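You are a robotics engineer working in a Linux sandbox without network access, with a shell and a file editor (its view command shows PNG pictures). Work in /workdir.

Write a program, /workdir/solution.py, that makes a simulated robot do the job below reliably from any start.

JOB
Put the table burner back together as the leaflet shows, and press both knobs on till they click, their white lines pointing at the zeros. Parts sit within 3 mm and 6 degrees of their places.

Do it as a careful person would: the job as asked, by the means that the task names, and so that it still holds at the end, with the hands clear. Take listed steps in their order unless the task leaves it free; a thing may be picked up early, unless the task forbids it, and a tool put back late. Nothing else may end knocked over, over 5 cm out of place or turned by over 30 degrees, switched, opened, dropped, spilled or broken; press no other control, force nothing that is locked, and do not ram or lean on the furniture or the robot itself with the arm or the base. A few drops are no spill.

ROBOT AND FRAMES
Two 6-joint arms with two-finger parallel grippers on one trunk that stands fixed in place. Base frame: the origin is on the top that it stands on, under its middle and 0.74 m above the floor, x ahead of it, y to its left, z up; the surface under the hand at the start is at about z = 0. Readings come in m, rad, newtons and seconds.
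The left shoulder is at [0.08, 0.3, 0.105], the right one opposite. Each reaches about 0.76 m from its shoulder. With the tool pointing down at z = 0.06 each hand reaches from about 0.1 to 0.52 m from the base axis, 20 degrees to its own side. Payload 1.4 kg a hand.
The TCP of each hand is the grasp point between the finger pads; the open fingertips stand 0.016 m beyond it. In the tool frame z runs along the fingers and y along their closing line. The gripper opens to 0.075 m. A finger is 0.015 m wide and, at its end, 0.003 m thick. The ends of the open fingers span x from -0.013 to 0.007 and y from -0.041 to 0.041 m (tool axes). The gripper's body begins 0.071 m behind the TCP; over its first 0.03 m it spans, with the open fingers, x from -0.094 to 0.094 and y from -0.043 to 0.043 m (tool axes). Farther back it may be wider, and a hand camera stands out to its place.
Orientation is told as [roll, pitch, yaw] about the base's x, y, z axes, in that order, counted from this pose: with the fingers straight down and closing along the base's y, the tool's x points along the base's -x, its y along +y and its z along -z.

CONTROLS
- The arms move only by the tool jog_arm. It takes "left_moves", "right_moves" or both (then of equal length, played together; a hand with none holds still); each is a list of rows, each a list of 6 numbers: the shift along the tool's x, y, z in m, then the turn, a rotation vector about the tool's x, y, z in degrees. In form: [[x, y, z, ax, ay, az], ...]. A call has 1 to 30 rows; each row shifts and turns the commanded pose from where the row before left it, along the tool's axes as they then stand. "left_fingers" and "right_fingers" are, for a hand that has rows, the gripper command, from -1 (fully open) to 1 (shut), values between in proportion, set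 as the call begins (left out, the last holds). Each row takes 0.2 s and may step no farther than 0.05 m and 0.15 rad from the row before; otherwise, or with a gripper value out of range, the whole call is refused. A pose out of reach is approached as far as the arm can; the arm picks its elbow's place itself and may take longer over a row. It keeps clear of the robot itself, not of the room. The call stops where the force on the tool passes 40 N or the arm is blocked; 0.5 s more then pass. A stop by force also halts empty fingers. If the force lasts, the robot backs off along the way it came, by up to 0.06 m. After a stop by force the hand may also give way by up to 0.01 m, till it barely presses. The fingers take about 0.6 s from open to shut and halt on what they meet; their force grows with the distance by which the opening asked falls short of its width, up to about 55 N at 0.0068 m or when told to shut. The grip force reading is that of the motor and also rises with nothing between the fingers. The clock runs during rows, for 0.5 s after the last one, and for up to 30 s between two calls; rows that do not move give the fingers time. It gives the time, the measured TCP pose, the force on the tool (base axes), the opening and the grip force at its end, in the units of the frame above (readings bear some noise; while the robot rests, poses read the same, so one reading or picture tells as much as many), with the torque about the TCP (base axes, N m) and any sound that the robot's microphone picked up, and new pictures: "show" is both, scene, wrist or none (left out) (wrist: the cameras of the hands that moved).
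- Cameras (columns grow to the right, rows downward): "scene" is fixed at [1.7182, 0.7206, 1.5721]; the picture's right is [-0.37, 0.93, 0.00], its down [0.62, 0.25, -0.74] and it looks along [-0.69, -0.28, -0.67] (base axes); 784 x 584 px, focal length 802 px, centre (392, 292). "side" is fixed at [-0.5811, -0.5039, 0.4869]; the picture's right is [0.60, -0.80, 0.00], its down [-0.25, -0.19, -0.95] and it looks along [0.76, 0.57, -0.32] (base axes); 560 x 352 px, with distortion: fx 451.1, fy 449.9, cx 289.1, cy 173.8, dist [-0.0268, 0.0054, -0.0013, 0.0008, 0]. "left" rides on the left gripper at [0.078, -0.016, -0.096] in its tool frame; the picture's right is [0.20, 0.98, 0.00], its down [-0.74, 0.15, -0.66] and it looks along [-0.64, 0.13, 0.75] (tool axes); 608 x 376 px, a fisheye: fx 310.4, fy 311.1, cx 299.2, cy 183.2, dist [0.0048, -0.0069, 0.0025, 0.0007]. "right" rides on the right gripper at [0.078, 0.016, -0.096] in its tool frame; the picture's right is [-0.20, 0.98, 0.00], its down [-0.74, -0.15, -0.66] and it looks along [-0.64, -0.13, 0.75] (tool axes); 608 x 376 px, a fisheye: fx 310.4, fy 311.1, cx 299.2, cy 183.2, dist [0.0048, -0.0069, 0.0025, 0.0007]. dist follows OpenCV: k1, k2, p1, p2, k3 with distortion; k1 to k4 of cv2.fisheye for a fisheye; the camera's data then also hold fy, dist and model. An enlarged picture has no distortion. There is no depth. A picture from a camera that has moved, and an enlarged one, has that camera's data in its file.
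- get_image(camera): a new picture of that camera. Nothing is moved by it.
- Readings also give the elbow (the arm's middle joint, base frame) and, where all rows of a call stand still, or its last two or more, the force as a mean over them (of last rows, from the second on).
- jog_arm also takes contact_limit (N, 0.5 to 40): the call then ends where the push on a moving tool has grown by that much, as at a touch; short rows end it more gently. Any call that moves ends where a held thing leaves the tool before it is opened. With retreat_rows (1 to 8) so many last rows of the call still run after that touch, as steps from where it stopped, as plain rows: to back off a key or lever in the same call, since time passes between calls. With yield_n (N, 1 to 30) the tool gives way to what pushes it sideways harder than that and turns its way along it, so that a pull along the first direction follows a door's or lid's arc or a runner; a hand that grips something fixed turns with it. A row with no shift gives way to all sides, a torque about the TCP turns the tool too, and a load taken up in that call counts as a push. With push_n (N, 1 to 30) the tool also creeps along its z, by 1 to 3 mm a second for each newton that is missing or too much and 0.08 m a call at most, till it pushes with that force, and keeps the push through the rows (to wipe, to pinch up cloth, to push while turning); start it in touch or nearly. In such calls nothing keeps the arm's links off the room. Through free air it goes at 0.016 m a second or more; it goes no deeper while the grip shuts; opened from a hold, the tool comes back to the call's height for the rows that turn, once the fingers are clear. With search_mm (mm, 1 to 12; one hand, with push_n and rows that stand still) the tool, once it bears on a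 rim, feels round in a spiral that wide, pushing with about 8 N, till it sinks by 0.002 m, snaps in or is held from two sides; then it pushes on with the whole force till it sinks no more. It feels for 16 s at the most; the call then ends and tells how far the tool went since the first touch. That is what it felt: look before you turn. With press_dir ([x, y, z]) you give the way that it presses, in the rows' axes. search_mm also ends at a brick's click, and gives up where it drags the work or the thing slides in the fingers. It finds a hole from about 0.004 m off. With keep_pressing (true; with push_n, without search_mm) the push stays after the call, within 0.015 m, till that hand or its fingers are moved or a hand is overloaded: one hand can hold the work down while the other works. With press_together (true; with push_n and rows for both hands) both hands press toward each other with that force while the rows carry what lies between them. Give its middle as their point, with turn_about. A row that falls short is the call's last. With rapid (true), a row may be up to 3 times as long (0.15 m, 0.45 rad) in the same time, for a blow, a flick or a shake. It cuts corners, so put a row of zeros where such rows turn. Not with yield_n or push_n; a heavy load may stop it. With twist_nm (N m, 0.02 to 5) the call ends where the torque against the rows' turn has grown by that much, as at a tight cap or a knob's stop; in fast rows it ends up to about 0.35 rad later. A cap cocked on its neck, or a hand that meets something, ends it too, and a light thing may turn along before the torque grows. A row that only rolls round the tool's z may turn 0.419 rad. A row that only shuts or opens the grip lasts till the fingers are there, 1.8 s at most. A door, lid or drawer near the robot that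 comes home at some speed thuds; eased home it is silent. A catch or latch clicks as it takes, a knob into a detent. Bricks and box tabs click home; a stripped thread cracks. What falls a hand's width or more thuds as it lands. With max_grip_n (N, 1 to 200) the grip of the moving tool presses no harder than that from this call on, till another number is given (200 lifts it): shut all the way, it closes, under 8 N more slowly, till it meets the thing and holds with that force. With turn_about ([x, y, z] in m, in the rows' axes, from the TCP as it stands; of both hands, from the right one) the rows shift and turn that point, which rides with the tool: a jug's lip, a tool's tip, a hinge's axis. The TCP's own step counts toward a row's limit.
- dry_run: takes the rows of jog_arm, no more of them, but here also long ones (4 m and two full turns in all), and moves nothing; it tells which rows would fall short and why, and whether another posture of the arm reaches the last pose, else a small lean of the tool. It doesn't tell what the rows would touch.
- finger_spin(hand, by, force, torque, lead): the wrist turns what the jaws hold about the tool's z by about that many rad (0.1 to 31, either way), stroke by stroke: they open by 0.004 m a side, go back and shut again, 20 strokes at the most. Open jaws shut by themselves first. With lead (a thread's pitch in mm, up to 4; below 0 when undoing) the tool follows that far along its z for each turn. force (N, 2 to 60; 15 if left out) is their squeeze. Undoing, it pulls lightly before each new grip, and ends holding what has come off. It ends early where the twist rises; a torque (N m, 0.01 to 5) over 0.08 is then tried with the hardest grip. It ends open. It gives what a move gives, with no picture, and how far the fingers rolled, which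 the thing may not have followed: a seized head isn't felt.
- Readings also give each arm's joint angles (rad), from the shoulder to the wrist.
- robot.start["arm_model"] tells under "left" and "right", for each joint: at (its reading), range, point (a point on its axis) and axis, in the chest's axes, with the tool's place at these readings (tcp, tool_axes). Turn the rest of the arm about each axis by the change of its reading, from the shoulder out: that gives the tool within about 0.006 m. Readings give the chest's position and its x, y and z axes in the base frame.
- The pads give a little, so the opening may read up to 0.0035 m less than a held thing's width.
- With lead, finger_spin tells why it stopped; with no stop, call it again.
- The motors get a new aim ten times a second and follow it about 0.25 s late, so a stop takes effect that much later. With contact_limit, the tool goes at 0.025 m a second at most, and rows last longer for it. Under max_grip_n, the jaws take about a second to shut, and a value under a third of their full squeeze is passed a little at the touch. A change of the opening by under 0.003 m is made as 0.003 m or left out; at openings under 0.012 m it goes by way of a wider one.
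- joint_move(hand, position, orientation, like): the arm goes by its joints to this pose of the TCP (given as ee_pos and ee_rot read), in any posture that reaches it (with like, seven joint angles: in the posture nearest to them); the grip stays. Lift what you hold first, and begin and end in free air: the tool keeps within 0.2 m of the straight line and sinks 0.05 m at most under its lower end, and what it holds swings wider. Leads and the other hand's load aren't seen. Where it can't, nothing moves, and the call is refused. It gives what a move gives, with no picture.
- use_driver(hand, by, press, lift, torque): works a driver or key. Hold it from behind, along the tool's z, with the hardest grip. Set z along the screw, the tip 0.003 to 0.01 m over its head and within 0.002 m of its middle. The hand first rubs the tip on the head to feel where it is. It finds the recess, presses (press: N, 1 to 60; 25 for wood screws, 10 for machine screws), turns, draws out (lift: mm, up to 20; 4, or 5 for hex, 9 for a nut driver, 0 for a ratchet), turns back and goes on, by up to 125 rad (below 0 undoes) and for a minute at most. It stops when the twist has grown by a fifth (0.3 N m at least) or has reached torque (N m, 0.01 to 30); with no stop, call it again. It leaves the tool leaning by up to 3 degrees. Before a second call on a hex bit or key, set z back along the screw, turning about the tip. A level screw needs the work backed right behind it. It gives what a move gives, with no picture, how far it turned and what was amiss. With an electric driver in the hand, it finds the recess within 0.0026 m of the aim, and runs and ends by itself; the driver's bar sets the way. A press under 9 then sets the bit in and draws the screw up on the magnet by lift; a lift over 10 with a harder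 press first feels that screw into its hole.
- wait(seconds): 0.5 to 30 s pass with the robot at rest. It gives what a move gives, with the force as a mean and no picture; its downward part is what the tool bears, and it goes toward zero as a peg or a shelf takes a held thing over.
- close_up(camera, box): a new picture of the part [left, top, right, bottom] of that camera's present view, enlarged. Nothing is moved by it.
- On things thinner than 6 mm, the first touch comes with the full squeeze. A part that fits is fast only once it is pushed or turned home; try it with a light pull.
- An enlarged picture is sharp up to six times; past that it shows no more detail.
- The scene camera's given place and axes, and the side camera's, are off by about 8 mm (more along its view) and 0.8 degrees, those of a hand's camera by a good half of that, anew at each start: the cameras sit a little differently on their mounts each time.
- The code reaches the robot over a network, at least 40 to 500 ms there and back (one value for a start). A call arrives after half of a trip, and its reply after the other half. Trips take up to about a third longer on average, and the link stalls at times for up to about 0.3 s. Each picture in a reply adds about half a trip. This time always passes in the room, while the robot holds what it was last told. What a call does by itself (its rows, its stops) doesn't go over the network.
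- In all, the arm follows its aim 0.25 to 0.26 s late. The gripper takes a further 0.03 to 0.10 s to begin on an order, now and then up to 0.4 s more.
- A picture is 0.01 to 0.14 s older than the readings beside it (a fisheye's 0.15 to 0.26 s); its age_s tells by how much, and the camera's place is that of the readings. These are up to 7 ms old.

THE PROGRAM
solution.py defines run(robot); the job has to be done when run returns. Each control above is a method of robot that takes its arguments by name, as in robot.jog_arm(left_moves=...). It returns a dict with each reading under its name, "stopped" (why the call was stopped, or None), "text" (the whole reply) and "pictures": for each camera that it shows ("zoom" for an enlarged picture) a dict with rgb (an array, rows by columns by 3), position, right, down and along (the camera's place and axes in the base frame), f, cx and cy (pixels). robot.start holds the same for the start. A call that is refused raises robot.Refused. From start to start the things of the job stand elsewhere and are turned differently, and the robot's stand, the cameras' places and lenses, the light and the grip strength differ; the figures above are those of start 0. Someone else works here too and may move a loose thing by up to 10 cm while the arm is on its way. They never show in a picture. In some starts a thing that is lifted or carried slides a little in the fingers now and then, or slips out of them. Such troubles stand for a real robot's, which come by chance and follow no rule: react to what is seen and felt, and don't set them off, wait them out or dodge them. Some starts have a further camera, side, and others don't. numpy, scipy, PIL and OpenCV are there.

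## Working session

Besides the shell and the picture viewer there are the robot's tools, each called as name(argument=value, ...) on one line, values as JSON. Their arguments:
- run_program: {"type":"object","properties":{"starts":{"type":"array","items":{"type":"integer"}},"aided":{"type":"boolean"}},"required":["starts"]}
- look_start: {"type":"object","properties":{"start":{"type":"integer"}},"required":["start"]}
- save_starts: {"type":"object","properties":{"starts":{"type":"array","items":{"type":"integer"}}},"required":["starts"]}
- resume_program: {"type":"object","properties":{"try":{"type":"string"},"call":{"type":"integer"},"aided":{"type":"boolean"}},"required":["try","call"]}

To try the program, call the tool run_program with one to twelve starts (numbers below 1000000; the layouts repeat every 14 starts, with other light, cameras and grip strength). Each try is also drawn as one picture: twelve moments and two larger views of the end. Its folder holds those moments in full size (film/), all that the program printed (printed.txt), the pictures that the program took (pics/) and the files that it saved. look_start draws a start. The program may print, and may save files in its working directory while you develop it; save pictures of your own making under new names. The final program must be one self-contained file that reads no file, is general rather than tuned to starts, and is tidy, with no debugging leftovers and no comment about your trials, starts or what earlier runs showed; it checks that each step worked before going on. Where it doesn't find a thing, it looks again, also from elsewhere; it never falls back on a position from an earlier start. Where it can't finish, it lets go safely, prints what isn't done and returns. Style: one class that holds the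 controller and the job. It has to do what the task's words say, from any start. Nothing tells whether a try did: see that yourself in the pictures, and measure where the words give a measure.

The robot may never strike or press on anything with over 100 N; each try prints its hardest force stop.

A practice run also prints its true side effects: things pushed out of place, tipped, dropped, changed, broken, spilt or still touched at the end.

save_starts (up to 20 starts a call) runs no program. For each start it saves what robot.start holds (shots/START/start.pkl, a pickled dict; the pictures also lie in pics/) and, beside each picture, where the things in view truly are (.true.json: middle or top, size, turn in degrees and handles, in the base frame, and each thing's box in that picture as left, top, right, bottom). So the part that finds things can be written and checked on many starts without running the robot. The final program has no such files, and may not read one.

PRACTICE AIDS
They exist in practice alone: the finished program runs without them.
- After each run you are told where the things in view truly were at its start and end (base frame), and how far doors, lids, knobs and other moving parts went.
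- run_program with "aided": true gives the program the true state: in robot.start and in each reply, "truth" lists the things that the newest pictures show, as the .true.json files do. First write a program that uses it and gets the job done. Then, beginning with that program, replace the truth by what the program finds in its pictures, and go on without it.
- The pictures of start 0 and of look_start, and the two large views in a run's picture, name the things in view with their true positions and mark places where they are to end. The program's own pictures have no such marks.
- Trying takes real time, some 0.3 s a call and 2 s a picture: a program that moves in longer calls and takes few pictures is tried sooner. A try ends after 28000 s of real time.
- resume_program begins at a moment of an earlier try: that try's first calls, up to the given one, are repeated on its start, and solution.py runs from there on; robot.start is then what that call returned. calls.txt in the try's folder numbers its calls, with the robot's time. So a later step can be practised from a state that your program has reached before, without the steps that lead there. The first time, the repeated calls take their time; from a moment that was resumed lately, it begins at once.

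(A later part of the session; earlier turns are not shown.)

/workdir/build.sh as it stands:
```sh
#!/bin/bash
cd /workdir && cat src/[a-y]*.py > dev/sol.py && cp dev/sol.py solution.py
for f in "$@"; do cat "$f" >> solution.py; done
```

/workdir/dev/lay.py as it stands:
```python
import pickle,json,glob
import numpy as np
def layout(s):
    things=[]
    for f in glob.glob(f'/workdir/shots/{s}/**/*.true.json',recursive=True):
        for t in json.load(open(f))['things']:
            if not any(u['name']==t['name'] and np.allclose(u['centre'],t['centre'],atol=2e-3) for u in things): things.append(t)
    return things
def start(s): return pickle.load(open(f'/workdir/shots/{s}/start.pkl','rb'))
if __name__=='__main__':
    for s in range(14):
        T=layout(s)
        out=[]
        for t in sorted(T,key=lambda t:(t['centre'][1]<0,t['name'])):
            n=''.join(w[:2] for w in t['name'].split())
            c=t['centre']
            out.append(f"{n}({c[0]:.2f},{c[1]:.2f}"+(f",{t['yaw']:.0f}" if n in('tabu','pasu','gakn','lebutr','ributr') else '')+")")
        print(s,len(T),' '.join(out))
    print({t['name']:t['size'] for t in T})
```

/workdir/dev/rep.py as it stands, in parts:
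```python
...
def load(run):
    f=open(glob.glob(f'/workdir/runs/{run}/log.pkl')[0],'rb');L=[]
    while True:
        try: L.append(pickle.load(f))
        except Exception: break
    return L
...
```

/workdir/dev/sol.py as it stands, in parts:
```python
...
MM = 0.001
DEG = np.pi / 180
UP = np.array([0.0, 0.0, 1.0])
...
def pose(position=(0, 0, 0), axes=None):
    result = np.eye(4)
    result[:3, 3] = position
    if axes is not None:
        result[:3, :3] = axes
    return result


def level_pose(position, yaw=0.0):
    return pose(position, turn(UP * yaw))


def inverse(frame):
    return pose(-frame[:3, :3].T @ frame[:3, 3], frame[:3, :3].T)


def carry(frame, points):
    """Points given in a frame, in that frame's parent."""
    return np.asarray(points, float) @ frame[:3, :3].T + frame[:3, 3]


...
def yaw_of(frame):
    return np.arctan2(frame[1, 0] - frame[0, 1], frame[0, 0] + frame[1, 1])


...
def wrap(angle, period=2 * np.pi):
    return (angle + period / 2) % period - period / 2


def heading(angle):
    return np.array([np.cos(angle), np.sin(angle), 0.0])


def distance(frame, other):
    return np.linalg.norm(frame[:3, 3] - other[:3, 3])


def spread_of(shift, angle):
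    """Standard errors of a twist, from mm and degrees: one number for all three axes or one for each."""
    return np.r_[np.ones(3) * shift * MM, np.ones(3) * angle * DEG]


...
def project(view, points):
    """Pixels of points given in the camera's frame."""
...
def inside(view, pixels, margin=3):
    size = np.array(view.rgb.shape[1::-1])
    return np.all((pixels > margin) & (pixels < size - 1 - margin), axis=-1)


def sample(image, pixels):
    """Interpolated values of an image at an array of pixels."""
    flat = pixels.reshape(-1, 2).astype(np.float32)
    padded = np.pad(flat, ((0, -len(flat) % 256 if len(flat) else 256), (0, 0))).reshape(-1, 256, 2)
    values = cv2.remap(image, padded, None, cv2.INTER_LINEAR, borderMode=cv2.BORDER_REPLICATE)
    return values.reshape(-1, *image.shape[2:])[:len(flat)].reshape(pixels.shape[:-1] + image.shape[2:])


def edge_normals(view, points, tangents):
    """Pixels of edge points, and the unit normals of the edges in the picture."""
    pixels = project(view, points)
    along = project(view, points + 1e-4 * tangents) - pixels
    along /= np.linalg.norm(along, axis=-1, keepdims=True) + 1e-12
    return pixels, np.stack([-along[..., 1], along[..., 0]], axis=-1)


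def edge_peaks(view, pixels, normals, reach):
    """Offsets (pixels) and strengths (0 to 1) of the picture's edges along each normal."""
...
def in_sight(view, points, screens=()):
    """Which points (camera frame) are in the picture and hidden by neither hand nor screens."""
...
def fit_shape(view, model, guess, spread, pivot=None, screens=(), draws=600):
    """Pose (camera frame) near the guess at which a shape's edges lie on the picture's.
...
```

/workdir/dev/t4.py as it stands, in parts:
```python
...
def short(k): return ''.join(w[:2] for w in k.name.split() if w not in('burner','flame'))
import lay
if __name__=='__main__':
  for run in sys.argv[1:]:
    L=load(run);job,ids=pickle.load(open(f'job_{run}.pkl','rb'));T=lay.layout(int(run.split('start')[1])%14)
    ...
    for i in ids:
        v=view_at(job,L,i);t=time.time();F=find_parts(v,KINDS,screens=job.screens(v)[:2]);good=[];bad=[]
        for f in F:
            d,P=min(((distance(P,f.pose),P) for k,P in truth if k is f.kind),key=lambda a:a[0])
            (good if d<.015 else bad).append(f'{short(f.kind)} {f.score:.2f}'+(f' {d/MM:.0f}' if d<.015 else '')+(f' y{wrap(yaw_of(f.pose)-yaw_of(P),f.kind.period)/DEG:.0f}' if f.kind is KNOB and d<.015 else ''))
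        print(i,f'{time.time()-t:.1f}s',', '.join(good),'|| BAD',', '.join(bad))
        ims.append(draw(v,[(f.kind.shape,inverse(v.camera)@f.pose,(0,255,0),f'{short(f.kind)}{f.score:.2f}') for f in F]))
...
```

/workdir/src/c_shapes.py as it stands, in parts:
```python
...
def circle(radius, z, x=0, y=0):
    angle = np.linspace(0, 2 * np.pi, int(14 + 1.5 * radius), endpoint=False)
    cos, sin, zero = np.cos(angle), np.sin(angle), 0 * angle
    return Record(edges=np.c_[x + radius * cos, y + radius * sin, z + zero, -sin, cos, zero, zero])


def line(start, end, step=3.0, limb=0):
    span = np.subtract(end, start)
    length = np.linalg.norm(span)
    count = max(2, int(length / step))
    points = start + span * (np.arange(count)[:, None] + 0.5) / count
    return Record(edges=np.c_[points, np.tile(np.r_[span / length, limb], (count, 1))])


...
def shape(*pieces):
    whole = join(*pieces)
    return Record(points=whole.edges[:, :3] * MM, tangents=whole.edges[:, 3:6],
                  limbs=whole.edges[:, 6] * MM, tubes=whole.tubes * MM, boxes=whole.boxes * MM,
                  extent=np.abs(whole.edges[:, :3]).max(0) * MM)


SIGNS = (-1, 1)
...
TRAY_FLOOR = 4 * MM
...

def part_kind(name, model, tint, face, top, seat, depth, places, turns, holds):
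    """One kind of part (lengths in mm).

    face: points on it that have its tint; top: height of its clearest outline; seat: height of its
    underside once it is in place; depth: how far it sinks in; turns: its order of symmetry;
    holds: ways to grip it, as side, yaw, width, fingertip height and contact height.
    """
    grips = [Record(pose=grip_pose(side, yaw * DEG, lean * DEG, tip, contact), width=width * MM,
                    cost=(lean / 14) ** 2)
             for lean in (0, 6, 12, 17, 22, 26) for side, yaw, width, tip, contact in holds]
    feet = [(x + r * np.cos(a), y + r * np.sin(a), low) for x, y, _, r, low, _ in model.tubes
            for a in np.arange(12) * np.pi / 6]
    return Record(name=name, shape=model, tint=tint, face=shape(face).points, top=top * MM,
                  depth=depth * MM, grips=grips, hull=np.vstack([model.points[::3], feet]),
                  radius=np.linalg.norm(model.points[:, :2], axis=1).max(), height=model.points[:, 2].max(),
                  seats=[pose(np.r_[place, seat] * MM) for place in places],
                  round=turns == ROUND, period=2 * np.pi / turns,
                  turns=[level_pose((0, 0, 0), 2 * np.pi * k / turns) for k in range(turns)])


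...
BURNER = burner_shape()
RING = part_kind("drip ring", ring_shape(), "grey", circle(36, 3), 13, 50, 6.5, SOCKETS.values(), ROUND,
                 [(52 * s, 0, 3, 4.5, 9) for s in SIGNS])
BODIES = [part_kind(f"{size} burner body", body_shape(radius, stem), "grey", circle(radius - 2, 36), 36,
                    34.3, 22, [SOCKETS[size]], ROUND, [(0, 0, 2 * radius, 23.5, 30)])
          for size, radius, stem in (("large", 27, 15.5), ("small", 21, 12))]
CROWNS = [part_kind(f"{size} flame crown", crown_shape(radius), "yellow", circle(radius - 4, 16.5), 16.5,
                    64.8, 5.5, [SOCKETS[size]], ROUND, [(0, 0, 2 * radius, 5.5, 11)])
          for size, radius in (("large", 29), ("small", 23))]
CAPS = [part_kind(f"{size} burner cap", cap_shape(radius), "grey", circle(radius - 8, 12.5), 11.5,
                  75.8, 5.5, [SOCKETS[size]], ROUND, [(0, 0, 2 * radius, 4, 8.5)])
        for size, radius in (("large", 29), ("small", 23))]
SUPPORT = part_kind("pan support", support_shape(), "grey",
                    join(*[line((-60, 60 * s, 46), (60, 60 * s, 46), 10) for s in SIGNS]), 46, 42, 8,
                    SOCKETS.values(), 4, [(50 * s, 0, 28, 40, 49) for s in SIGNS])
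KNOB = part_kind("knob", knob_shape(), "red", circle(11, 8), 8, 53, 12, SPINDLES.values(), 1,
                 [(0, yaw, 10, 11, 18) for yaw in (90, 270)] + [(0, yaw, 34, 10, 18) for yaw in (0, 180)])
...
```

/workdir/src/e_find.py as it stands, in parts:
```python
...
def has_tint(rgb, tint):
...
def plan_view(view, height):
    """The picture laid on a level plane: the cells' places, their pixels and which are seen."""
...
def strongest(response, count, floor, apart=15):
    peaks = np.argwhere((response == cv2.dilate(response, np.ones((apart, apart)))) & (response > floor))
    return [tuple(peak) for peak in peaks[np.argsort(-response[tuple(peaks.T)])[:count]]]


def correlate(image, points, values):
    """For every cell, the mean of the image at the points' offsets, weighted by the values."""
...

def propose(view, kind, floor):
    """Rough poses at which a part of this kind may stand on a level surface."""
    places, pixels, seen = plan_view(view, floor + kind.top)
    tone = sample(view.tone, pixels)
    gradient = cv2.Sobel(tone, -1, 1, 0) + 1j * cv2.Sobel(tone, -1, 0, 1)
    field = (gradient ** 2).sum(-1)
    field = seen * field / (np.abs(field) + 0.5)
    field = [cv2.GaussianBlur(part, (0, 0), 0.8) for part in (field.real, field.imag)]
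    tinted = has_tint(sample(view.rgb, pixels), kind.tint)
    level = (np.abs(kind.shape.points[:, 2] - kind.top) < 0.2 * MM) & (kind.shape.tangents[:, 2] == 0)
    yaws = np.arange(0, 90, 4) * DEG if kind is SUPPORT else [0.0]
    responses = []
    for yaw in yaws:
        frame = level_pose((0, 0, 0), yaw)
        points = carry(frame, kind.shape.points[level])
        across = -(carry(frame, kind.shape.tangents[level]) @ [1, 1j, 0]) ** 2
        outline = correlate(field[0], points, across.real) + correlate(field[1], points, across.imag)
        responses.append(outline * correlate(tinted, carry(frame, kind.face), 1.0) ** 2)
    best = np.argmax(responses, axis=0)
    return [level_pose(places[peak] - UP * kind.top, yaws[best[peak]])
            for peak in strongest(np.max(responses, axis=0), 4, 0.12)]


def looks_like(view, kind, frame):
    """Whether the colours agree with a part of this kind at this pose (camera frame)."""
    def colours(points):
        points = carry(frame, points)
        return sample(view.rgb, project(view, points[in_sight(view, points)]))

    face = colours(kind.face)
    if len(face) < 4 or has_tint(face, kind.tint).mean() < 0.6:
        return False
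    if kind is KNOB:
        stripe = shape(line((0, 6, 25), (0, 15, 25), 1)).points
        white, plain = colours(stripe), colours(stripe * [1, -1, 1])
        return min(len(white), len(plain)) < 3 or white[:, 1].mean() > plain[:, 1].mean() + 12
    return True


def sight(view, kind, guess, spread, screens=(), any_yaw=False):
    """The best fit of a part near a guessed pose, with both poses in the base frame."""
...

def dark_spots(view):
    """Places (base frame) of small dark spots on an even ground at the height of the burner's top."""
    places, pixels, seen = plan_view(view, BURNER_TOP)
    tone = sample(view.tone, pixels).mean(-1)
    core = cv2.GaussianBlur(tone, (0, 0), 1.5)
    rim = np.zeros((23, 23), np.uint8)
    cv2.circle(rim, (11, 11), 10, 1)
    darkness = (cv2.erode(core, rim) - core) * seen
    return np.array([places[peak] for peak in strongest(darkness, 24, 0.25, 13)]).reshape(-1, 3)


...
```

View /workdir/pics/008_start1_R.png

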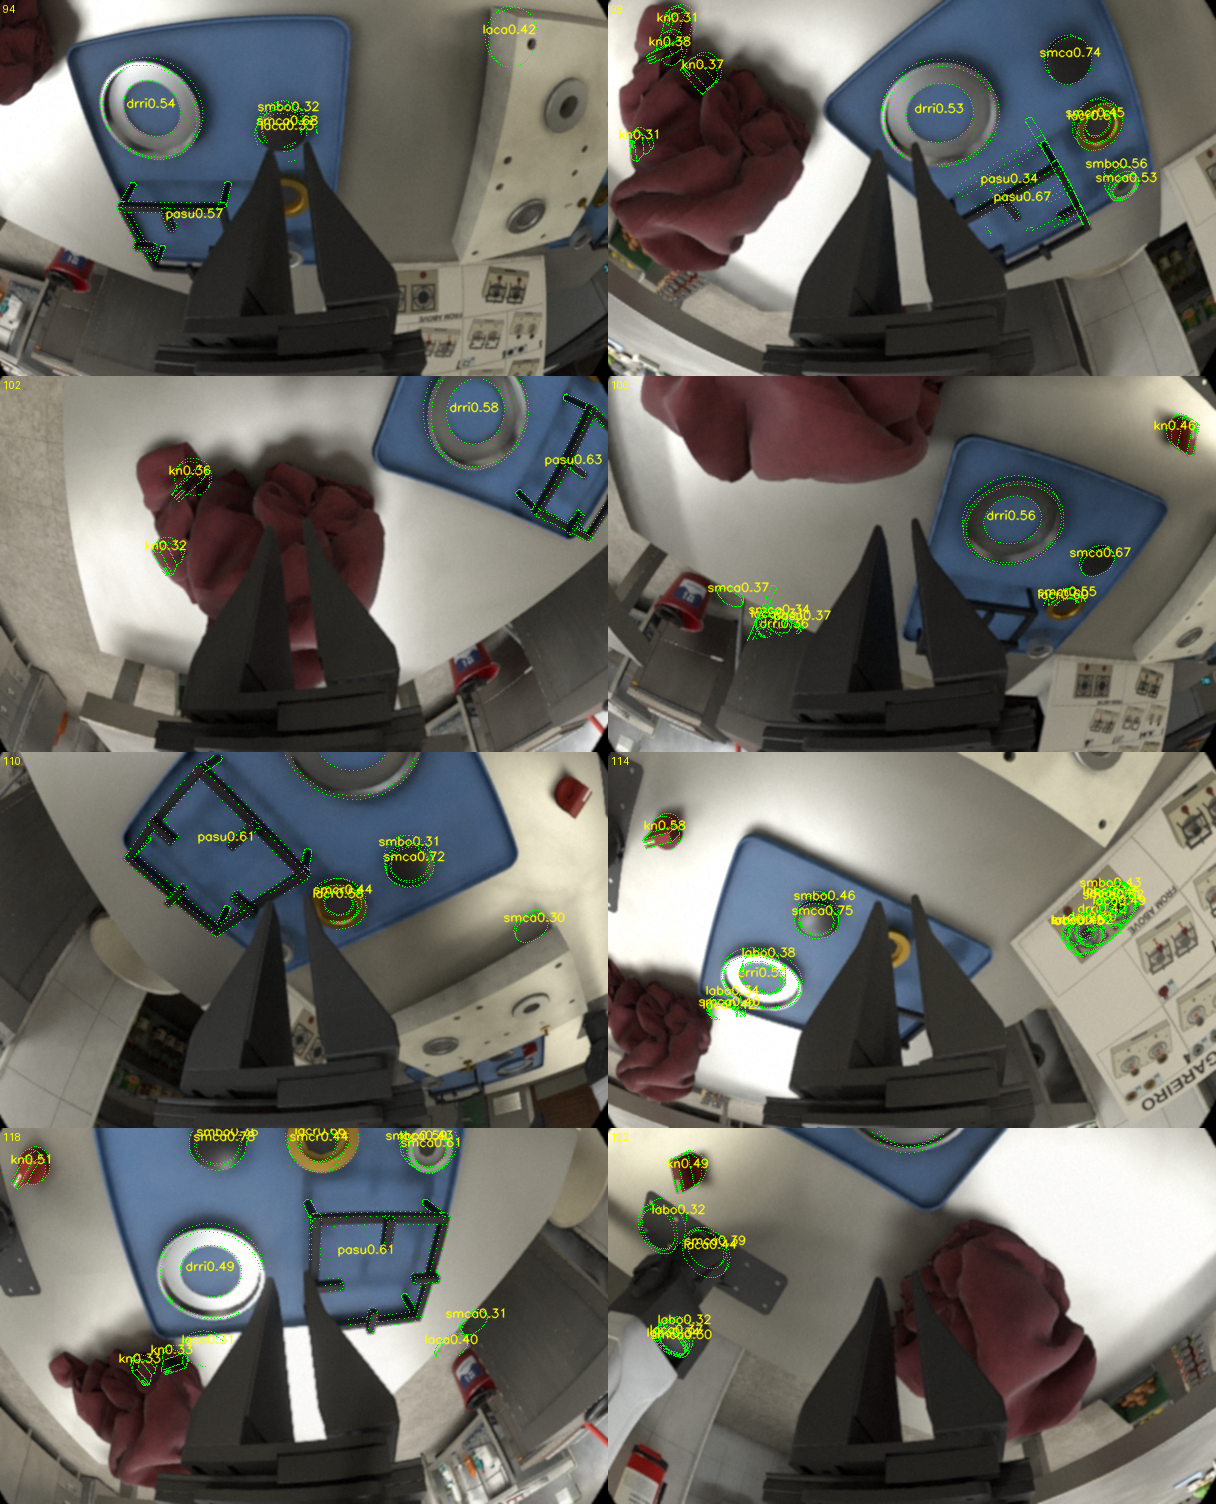

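```bash
cd /workdir; python3 - <<'E'
p='src/e_find.py'; s=open(p).read()
a=s.index("def propose(");b=s.index("def dark_spots(")
s=s[:a]+'''def propose(view, kind, floor):
    """Rough poses at which a part of this kind may stand on a level surface."""
    places, pixels, seen = plan_view(view, floor + kind.top)
    tone = sample(view.tone, pixels)
    gradient = cv2.Sobel(tone, -1, 1, 0) + 1j * cv2.Sobel(tone, -1, 0, 1)
    field = (gradient ** 2).sum(-1)
    field = seen * field / (np.abs(field) + 0.5)
    field = [cv2.GaussianBlur(part, (0, 0), 0.8) for part in (field.real, field.imag)]
    tinted = has_tint(sample(view.rgb, pixels), kind.tint) & seen
    level = (np.abs(kind.shape.points[:, 2] - kind.top) < 0.2 * MM) & (kind.shape.tangents[:, 2] == 0)
    yaws = np.arange(0, 90, 4) * DEG if kind is SUPPORT else [0.0]
    responses = []
    for yaw in yaws:
        frame = level_pose((0, 0, 0), yaw)
        points = carry(frame, kind.shape.points[level])
        across = -(carry(frame, kind.shape.tangents[level]) @ [1, 1j, 0]) ** 2
        outline = correlate(field[0], points, across.real) + correlate(field[1], points, across.imag)
        if kind is KNOB:
            outline = 0.5 * outline + correlate(tinted, 0.8 * points, 0.4) - correlate(tinted, kind.halo, 0.8)
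        responses.append(outline * correlate(tinted, carry(frame, kind.face), 1.0) ** 2)
    best = np.argmax(responses, axis=0)
    near = np.linalg.norm(places - view.camera[:3, 3], axis=-1) < 0.44
    return [level_pose(places[peak] - UP * kind.top, yaws[best[peak]])
            for peak in strongest(np.max(responses, axis=0) * near, 5, 0.1)]


def looks_like(view, kind, frame):
    """Whether the colours agree with a part of this kind at this pose (camera frame)."""
    def colours(points):
        points = carry(frame, points)
        return sample(view.rgb, project(view, points[in_sight(view, points)]))

    face = colours(kind.face)
    if len(face) < 4 or has_tint(face, kind.tint).mean() < 0.6:
        return False
    if kind is KNOB:
        stripe = shape(line((0, 6, 25), (0, 15, 25), 1)).points
        white, plain = colours(stripe), colours(stripe * [1, -1, 1])
        return min(len(white), len(plain)) < 3 or white[:, 1].mean() > plain[:, 1].mean() + 12
    return True


def sight(view, kind, guess, spread, screens=(), any_yaw=False):
    """The best fit of a part near a guessed pose, with both poses in the base frame."""
    yaws = np.arange(12) * 30 * DEG if any_yaw and kind is KNOB else [0.0]
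    spread = np.r_[spread[:5], 12 * DEG if len(yaws) > 1 else 1e-3 if kind.round else spread[5]]
    fits = [fit_shape(view, kind.shape, inverse(view.camera) @ guess @ level_pose((0, 0, 0), yaw),
                      spread, screens=screens) for yaw in yaws]
    for fit in fits:
        fit.score *= looks_like(view, kind, fit.pose) * min(1, fit.count / (0.2 * len(kind.shape.points)))
    best = max(fits, key=lambda fit: fit.score)
    return Record(kind=kind, pose=view.camera @ best.pose, score=best.score, count=best.count)


def clutter(view, part):
    """How much of the ground around a part is crossed by edges, from 0 to 1."""
    frame = inverse(view.camera) @ part.pose
    points = carry(frame, part.kind.halo)
    seen = in_sight(view, points, [(part.kind.shape, frame)])
    if seen.mean() < 0.3:
        return 1.0
    pixels, normals = edge_normals(view, points[seen], np.cross(frame[:3, 2], points[seen] - frame[:3, 3]))
    return edge_peaks(view, pixels, normals, 4)[1].max(1).mean()


def find_parts(view, floor, screens=()):
    """The parts that stand upright and clear on a level surface."""
    found = [sight(view, kind, guess, spread_of((2.5, 2.5, 2), (0.5, 0.5, 2.5)), screens, any_yaw=True)
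             for kind in KINDS for guess in propose(view, kind, floor)]
    for part in found:
        part.clutter = clutter(view, part)
        part.whole = in_sight(view, carry(inverse(view.camera) @ part.pose, part.kind.shape.points), screens).mean()
    return [part for part in found if part.score > 0.3]


'''+s[b:]
open(p,'w').write(s)
p='src/c_shapes.py'; s=open(p).read()
s=s.replace('''    return Record(name=name, shape=model, tint=tint, face=shape(face).points, top=top * MM,
                  depth=depth * MM, grips=grips, hull=np.vstack([model.points[::3], feet]),
                  radius=np.linalg.norm(model.points[:, :2], axis=1).max(), height=model.points[:, 2].max(),
''','''    radius = np.linalg.norm(model.points[:, :2], axis=1).max()
    return Record(name=name, shape=model, tint=tint, face=shape(face).points, top=top * MM,
                  depth=depth * MM, grips=grips, hull=np.vstack([model.points[::3], feet]),
                  radius=radius, height=model.extent[2], halo=shape(circle(radius / MM + 9, top)).points,
''')
open(p,'w').write(s)
p='dev/t4.py'; s=open(p).read()
s=s.replace("F=find_parts(v,KINDS,screens=job.screens(v)[:2])","F=find_parts(v,TRAY_FLOOR,job.screens(v)[:2])")
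s=s.replace("            (good if d<.015","            ALL.append((run[4:],i,short(f.kind),d<.018,f.score,f.count,f.clutter,f.whole,f.pose[2,3]/MM,f.pose[:2,3]/MM,min((distance(P,f.pose),short(k)) for k,P in truth),wrap(yaw_of(f.pose)-yaw_of(P),f.kind.period)/DEG))\n            (good if d<.015")
s=s.replace("        print(i,f'{time","        if 0: print(i,f'{time").replace("import lay\n","import lay\nALL=[]\n")+"  pickle.dump(ALL,open('all.pkl','wb'))\n"
open(p,'w').write(s)
E
./build.sh; cd dev; python3 t4.py 008_start1 008_start9 008_start4; python3 - <<'E'
import pickle,numpy as np
np.set_printoptions(precision=2,suppress=True,linewidth=200)
A=pickle.load(open('all.pkl','rb'))
for k in sorted({a[2] for a in A}):
    G=np.array([a[4:9] for a in A if a[2]==k and a[3]])
    print(k,len(G),*[f'{n}{np.percentile(G[:,j],(0,10,50,90,100))}' for j,n in ((0,'sc'),(2,'cl'),(3,'wh'),(4,'z'))])
for a in A:
    if not a[3] and a[4]-a[6]>.25 and a[4]>.42: print(a[0],a[1],a[2],np.array(a[4:9]),round(a[10][0]*1000),a[10][1])
print([round(a[11]) for a in A if a[2]=='kn' and a[3]])
E
```

```text
drri 35 sc[0.38 0.53 0.63 0.71 0.76] cl[0.14 0.17 0.33 0.57 0.64] wh[0.57 0.81 1.   1.   1.  ] z[-1.28 -0.31  1.95  4.44  4.98]
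kn 25 sc[0.46 0.52 0.59 0.67 0.72] cl[0.09 0.24 0.34 0.46 0.63] wh[0.56 1.   1.   1.   1.  ] z[2.75 3.44 4.77 5.91 6.24]
labo 5 sc[0.56 0.57 0.6  0.67 0.71] cl[0.43 0.44 0.47 0.64 0.64] wh[0.74 0.84 1.   1.   1.  ] z[1.41 1.62 2.32 2.62 2.72]
laca 16 sc[0.61 0.69 0.74 0.81 0.82] cl[0.23 0.26 0.34 0.46 0.5 ] wh[0.71 0.85 1.   1.   1.  ] z[2.29 2.43 2.95 3.63 5.77]
lacr 8 sc[0.57 0.6  0.67 0.73 0.74] cl[0.18 0.21 0.41 0.51 0.56] wh[0.59 0.66 0.9  1.   1.  ] z[0.15 0.69 3.46 4.3  4.35]
pasu 12 sc[0.6  0.61 0.64 0.67 0.69] cl[0.08 0.08 0.19 0.32 0.33] wh[0.56 0.64 0.79 0.86 0.96] z[-1.71 -1.12  1.28  3.23  4.08]
smbo 7 sc[0.56 0.56 0.63 0.68 0.7 ] cl[0.38 0.41 0.51 0.55 0.58] wh[0.83 0.93 1.   1.   1.  ] z[2.78 2.83 3.8  4.49 4.6 ]
smca 16 sc[0.67 0.7  0.78 0.82 0.84] cl[0.15 0.19 0.26 0.42 0.5 ] wh[0.66 0.77 1.   1.   1.  ] z[2.43 2.62 3.66 4.43 8.38]
smcr 10 sc[0.64 0.65 0.69 0.74 0.75] cl[0.26 0.26 0.37 0.43 0.5 ] wh[0.46 0.58 0.93 1.   1.  ] z[0.82 1.14 2.75 6.69 8.57]
start1 55 laca [ 0.7  90.    0.09  1.    4.83] 7 drri
start1 114 laca [ 0.73 24.    0.31  0.2   3.74] 260 labo
start1 114 smca [ 0.74 23.    0.3   0.23  3.68] 265 labo
start9 47 pasu [  0.51 503.     0.23   0.99   5.52] 23 pasu
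start9 106 laca [ 0.63 90.    0.21  1.    5.69] 4 drri
start9 106 smca [ 0.66 23.    0.14  0.24  3.88] 121 smca
start9 114 laca [ 0.52 40.    0.23  0.36  3.77] 118 smca
start9 114 laca [ 0.69 23.    0.21  0.19  3.91] 140 smca
start9 118 laca [ 0.54 36.    0.14  0.33  3.96] 124 smca
start9 118 smca [ 0.62 32.    0.16  0.35  3.99] 118 smca
start9 130 laca [ 0.69 89.    0.05  1.    6.98] 3 drri
start4 55 laca [ 0.7  90.    0.04  1.    5.39] 6 drri
start4 110 laca [ 0.63 24.    0.14  0.21  3.77] 161 lacr
[0, -168, -9, 0, 0, 2, -12, -9, 2, 1, 0, -1, -8, 0, -1, 1, -1, 0, 0, 8, 0, -3, 9, 9, 2]
```

```bash
cd /workdir; python3 - <<'E'
p='src/e_find.py'; s=open(p).read()
s=s.replace("return edge_peaks(view, pixels, normals, 4)[1].max(1).mean()","return np.mean(edge_peaks(view, pixels, normals, 3)[1].max(1) > 0.55)")
s=s.replace("tinted = has_tint(sample(view.rgb, pixels), kind.tint) & seen","tinted = has_tint(sample(view.rgb, pixels), kind.tint)")
open(p,'w').write(s)
p='src/c_shapes.py'; s=open(p).read()
s=s.replace("def part_kind(name, model, tint, face, top,","def part_kind(name, model, tint, face, plain, top,")
s=s.replace("halo=shape(circle(radius / MM + 9, top)).points,","halo=shape(*[circle(r, top) for r in plain]).points,")
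s=s.replace('circle(36, 3), 13,','circle(36, 3), [62], 13,').replace("circle(radius - 2, 36), 36,","circle(radius - 2, 36), [radius + 8], 36,")
s=s.replace("circle(radius - 4, 16.5), 16.5,","circle(radius - 4, 16.5), [radius + 8], 16.5,").replace("circle(radius - 8, 12.5), 11.5,","circle(radius - 8, 12.5), [radius - 7, radius + 8], 11.5,")
s=s.replace("for s in SIGNS]), 46, 42","for s in SIGNS]), [98], 46, 42").replace("circle(11, 8), 8,","circle(11, 8), [26], 8,")
open(p,'w').write(s)
E
./build.sh; cd dev; python3 t4.py 008_start1 008_start9 008_start4; cat > t5.py <<'E'
import pickle,numpy as np
np.set_printoptions(precision=2,suppress=True,linewidth=200)
A=pickle.load(open('all.pkl','rb'))
for k in sorted({a[2] for a in A}):
    G=np.array([a[4:9] for a in A if a[2]==k and a[3]])
    print(k,len(G),*[f'{n}{np.percentile(G[:,j],(0,10,50,90,100))}' for j,n in ((0,'sc'),(2,'cl'),(1,'n'))])
for a in A:
    if not a[3] and a[4]-.5*a[6]>.3 and a[4]>.42 and a[7]>.55: print(a[0],a[1],a[2],np.array(a[4:9]),round(a[10][0]*1000),a[10][1])
E
python3 t5.py
```

```text
drri 40 sc[0.38 0.54 0.64 0.72 0.83] cl[0.   0.   0.09 0.53 0.67] n[ 64.  114.  278.5 291.1 294. ]
kn 27 sc[0.46 0.52 0.6  0.66 0.72] cl[0.   0.06 0.14 0.43 0.62] n[ 42.   90.4 155.  165.4 170. ]
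labo 7 sc[0.56 0.58 0.61 0.68 0.71] cl[0.32 0.32 0.42 0.74 1.  ] n[ 62.   85.4 173.  186.6 189. ]
laca 16 sc[0.61 0.69 0.74 0.81 0.82] cl[0.01 0.02 0.15 0.38 0.47] n[56. 74. 88. 90. 91.]
lacr 11 sc[0.36 0.58 0.66 0.73 0.74] cl[0.   0.   0.28 0.59 0.67] n[ 38.  56. 115. 166. 167.]
pasu 25 sc[0.55 0.61 0.65 0.7  0.72] cl[0.02 0.03 0.1  0.32 1.  ] n[159.  238.6 356.  454.6 506. ]
smbo 9 sc[0.56 0.56 0.63 0.71 0.74] cl[0.26 0.28 0.33 0.62 1.  ] n[ 50.   53.2 160.  162.4 164. ]
smca 17 sc[0.67 0.7  0.78 0.83 0.84] cl[0.   0.03 0.1  0.36 0.68] n[39.  51.  76.  77.4 78. ]
smcr 14 sc[0.64 0.65 0.7  0.78 0.8 ] cl[0.03 0.07 0.31 0.6  0.7 ] n[ 55.   60.2 111.  141.1 148. ]
start1 51 laca [ 0.52 91.    0.4   1.    4.74] 11 drri
start1 55 laca [ 0.7  90.    0.02  1.    4.83] 7 drri
start1 114 smbo [  0.46 155.     0.12   1.     3.39] 15 smca
start1 118 smcr [ 0.44 99.    0.26  0.72  4.19] 9 lacr
start9 47 pasu [  0.51 503.     0.13   0.99   5.52] 23 pasu
start9 71 pasu [  0.43 320.     0.15   0.56   3.34] 408 kn
start9 102 labo [  0.49 186.     0.23   1.     2.41] 38 drri
start9 106 laca [ 0.63 90.    0.02  1.    5.69] 4 drri
start9 118 smca [ 0.65 77.    0.67  1.    5.53] 24 smbo
start9 126 smca [ 0.62 77.    0.62  1.    4.85] 31 smbo
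start9 130 laca [ 0.69 89.    0.03  1.    6.98] 3 drri
start4 35 smca [ 0.44 64.    0.27  0.88  3.49] 10 laca
start4 55 laca [ 0.71 57.    0.52  0.71  5.01] 9 labo
start4 55 laca [ 0.7  90.    0.03  1.    5.39] 6 drri
start4 94 laca [ 0.44 50.    0.24  0.62  4.24] 9 smca
start4 98 pasu [  0.42 343.     0.06   0.6    1.95] 26 pasu
```

```bash
cd /workdir; python3 - <<'E'
p='src/e_find.py'; s=open(p).read()
a=s.index("def clutter(");b=s.index("def find_parts(")
s=s[:a]+'''def clutter(view, part):
    """How much of the ground around a part, or of a cap's smooth top, is crossed by edges."""
    frame = inverse(view.camera) @ part.pose
    pixels = project(view, carry(frame, part.kind.shape.points))
    normals = np.array([heading(angle)[:2] for angle in np.arange(0, 360, 6) * DEG])
    outline = pixels[np.argmax(pixels @ normals.T, axis=0)]
    scale = view.focal[0] * MM / np.linalg.norm(frame[:3, 3])
    shares = []
    for margin in (7, -11) if part.kind in CAPS else (7,):
        probes = outline + margin * scale * normals
        seen = inside(view, probes) & (sample(view.mask, probes) == 0)
        edges = edge_peaks(view, probes, normals, int(3 * scale) + 1)[1].max(1) > 0.5
        shares.append(edges[seen].mean() if seen.mean() > 0.3 else 1.0)
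    return max(shares)


'''+s[b:]
s=s.replace("correlate(tinted, kind.halo, 0.8)","correlate(tinted, 1.5 * points, 0.8)")
open(p,'w').write(s)
p='src/c_shapes.py'; s=open(p).read()
s=s.replace("def part_kind(name, model, tint, face, plain, top,","def part_kind(name, model, tint, face, top,")
s=s.replace(" halo=shape(*[circle(r, top) for r in plain]).points,","")
for x in ("[62], ","[radius + 8], ","[radius - 7, radius + 8], ","[98], ","[26], "): s=s.replace(x,"")
open(p,'w').write(s)
E
./build.sh; cd dev; python3 t4.py 008_start1 008_start9 008_start4; python3 t5.py
```

```text
drri 40 sc[0.38 0.54 0.64 0.72 0.83] cl[0.   0.   0.18 0.43 0.58] n[ 64.  114.  278.5 291.1 294. ]
kn 23 sc[0.48 0.53 0.61 0.67 0.72] cl[0.   0.   0.08 0.33 0.43] n[ 75.  152.  156.  165.8 170. ]
labo 7 sc[0.56 0.58 0.61 0.68 0.71] cl[0.18 0.26 0.46 0.7  1.  ] n[ 62.   85.4 173.  186.6 189. ]
laca 16 sc[0.61 0.69 0.74 0.81 0.82] cl[0.05 0.12 0.25 0.38 0.43] n[56. 74. 88. 90. 91.]
lacr 11 sc[0.36 0.58 0.66 0.73 0.74] cl[0.   0.03 0.22 0.48 1.  ] n[ 38.  56. 115. 166. 167.]
pasu 25 sc[0.55 0.61 0.65 0.7  0.72] cl[0.   0.   0.05 0.19 1.  ] n[159.  238.6 356.  454.6 506. ]
smbo 9 sc[0.56 0.56 0.63 0.71 0.74] cl[0.2  0.21 0.31 0.53 1.  ] n[ 50.   53.2 160.  162.4 164. ]
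smca 17 sc[0.67 0.7  0.78 0.83 0.84] cl[0.   0.04 0.18 0.28 0.35] n[39.  51.  76.  77.4 78. ]
smcr 14 sc[0.64 0.65 0.7  0.78 0.8 ] cl[0.03 0.08 0.18 0.37 0.44] n[ 55.   60.2 111.  141.1 148. ]
start1 47 smca [ 0.54 51.    0.44  0.68  4.34] 21 labo
start1 55 laca [ 0.7  90.    0.    1.    4.83] 7 drri
start1 55 laca [ 0.55 90.    0.38  1.    6.38] 13 labo
start1 106 kn [  0.43 156.     0.     1.     3.62] 20 kn
start1 114 smbo [  0.46 155.     0.12   1.     3.39] 15 smca
start9 47 pasu [  0.51 503.     0.08   0.99   5.52] 23 pasu
start9 71 pasu [  0.43 320.     0.1    0.56   3.34] 408 kn
start9 106 laca [ 0.63 90.    0.23  1.    5.69] 4 drri
start9 118 smca [ 0.65 77.    0.62  1.    5.53] 24 smbo
start9 130 laca [ 0.69 89.    0.    1.    6.98] 3 drri
start4 55 laca [ 0.71 57.    0.36  0.71  5.01] 9 labo
start4 55 laca [ 0.7  90.    0.    1.    5.39] 6 drri
start4 98 pasu [  0.42 343.     0.11   0.6    1.95] 26 pasu
```

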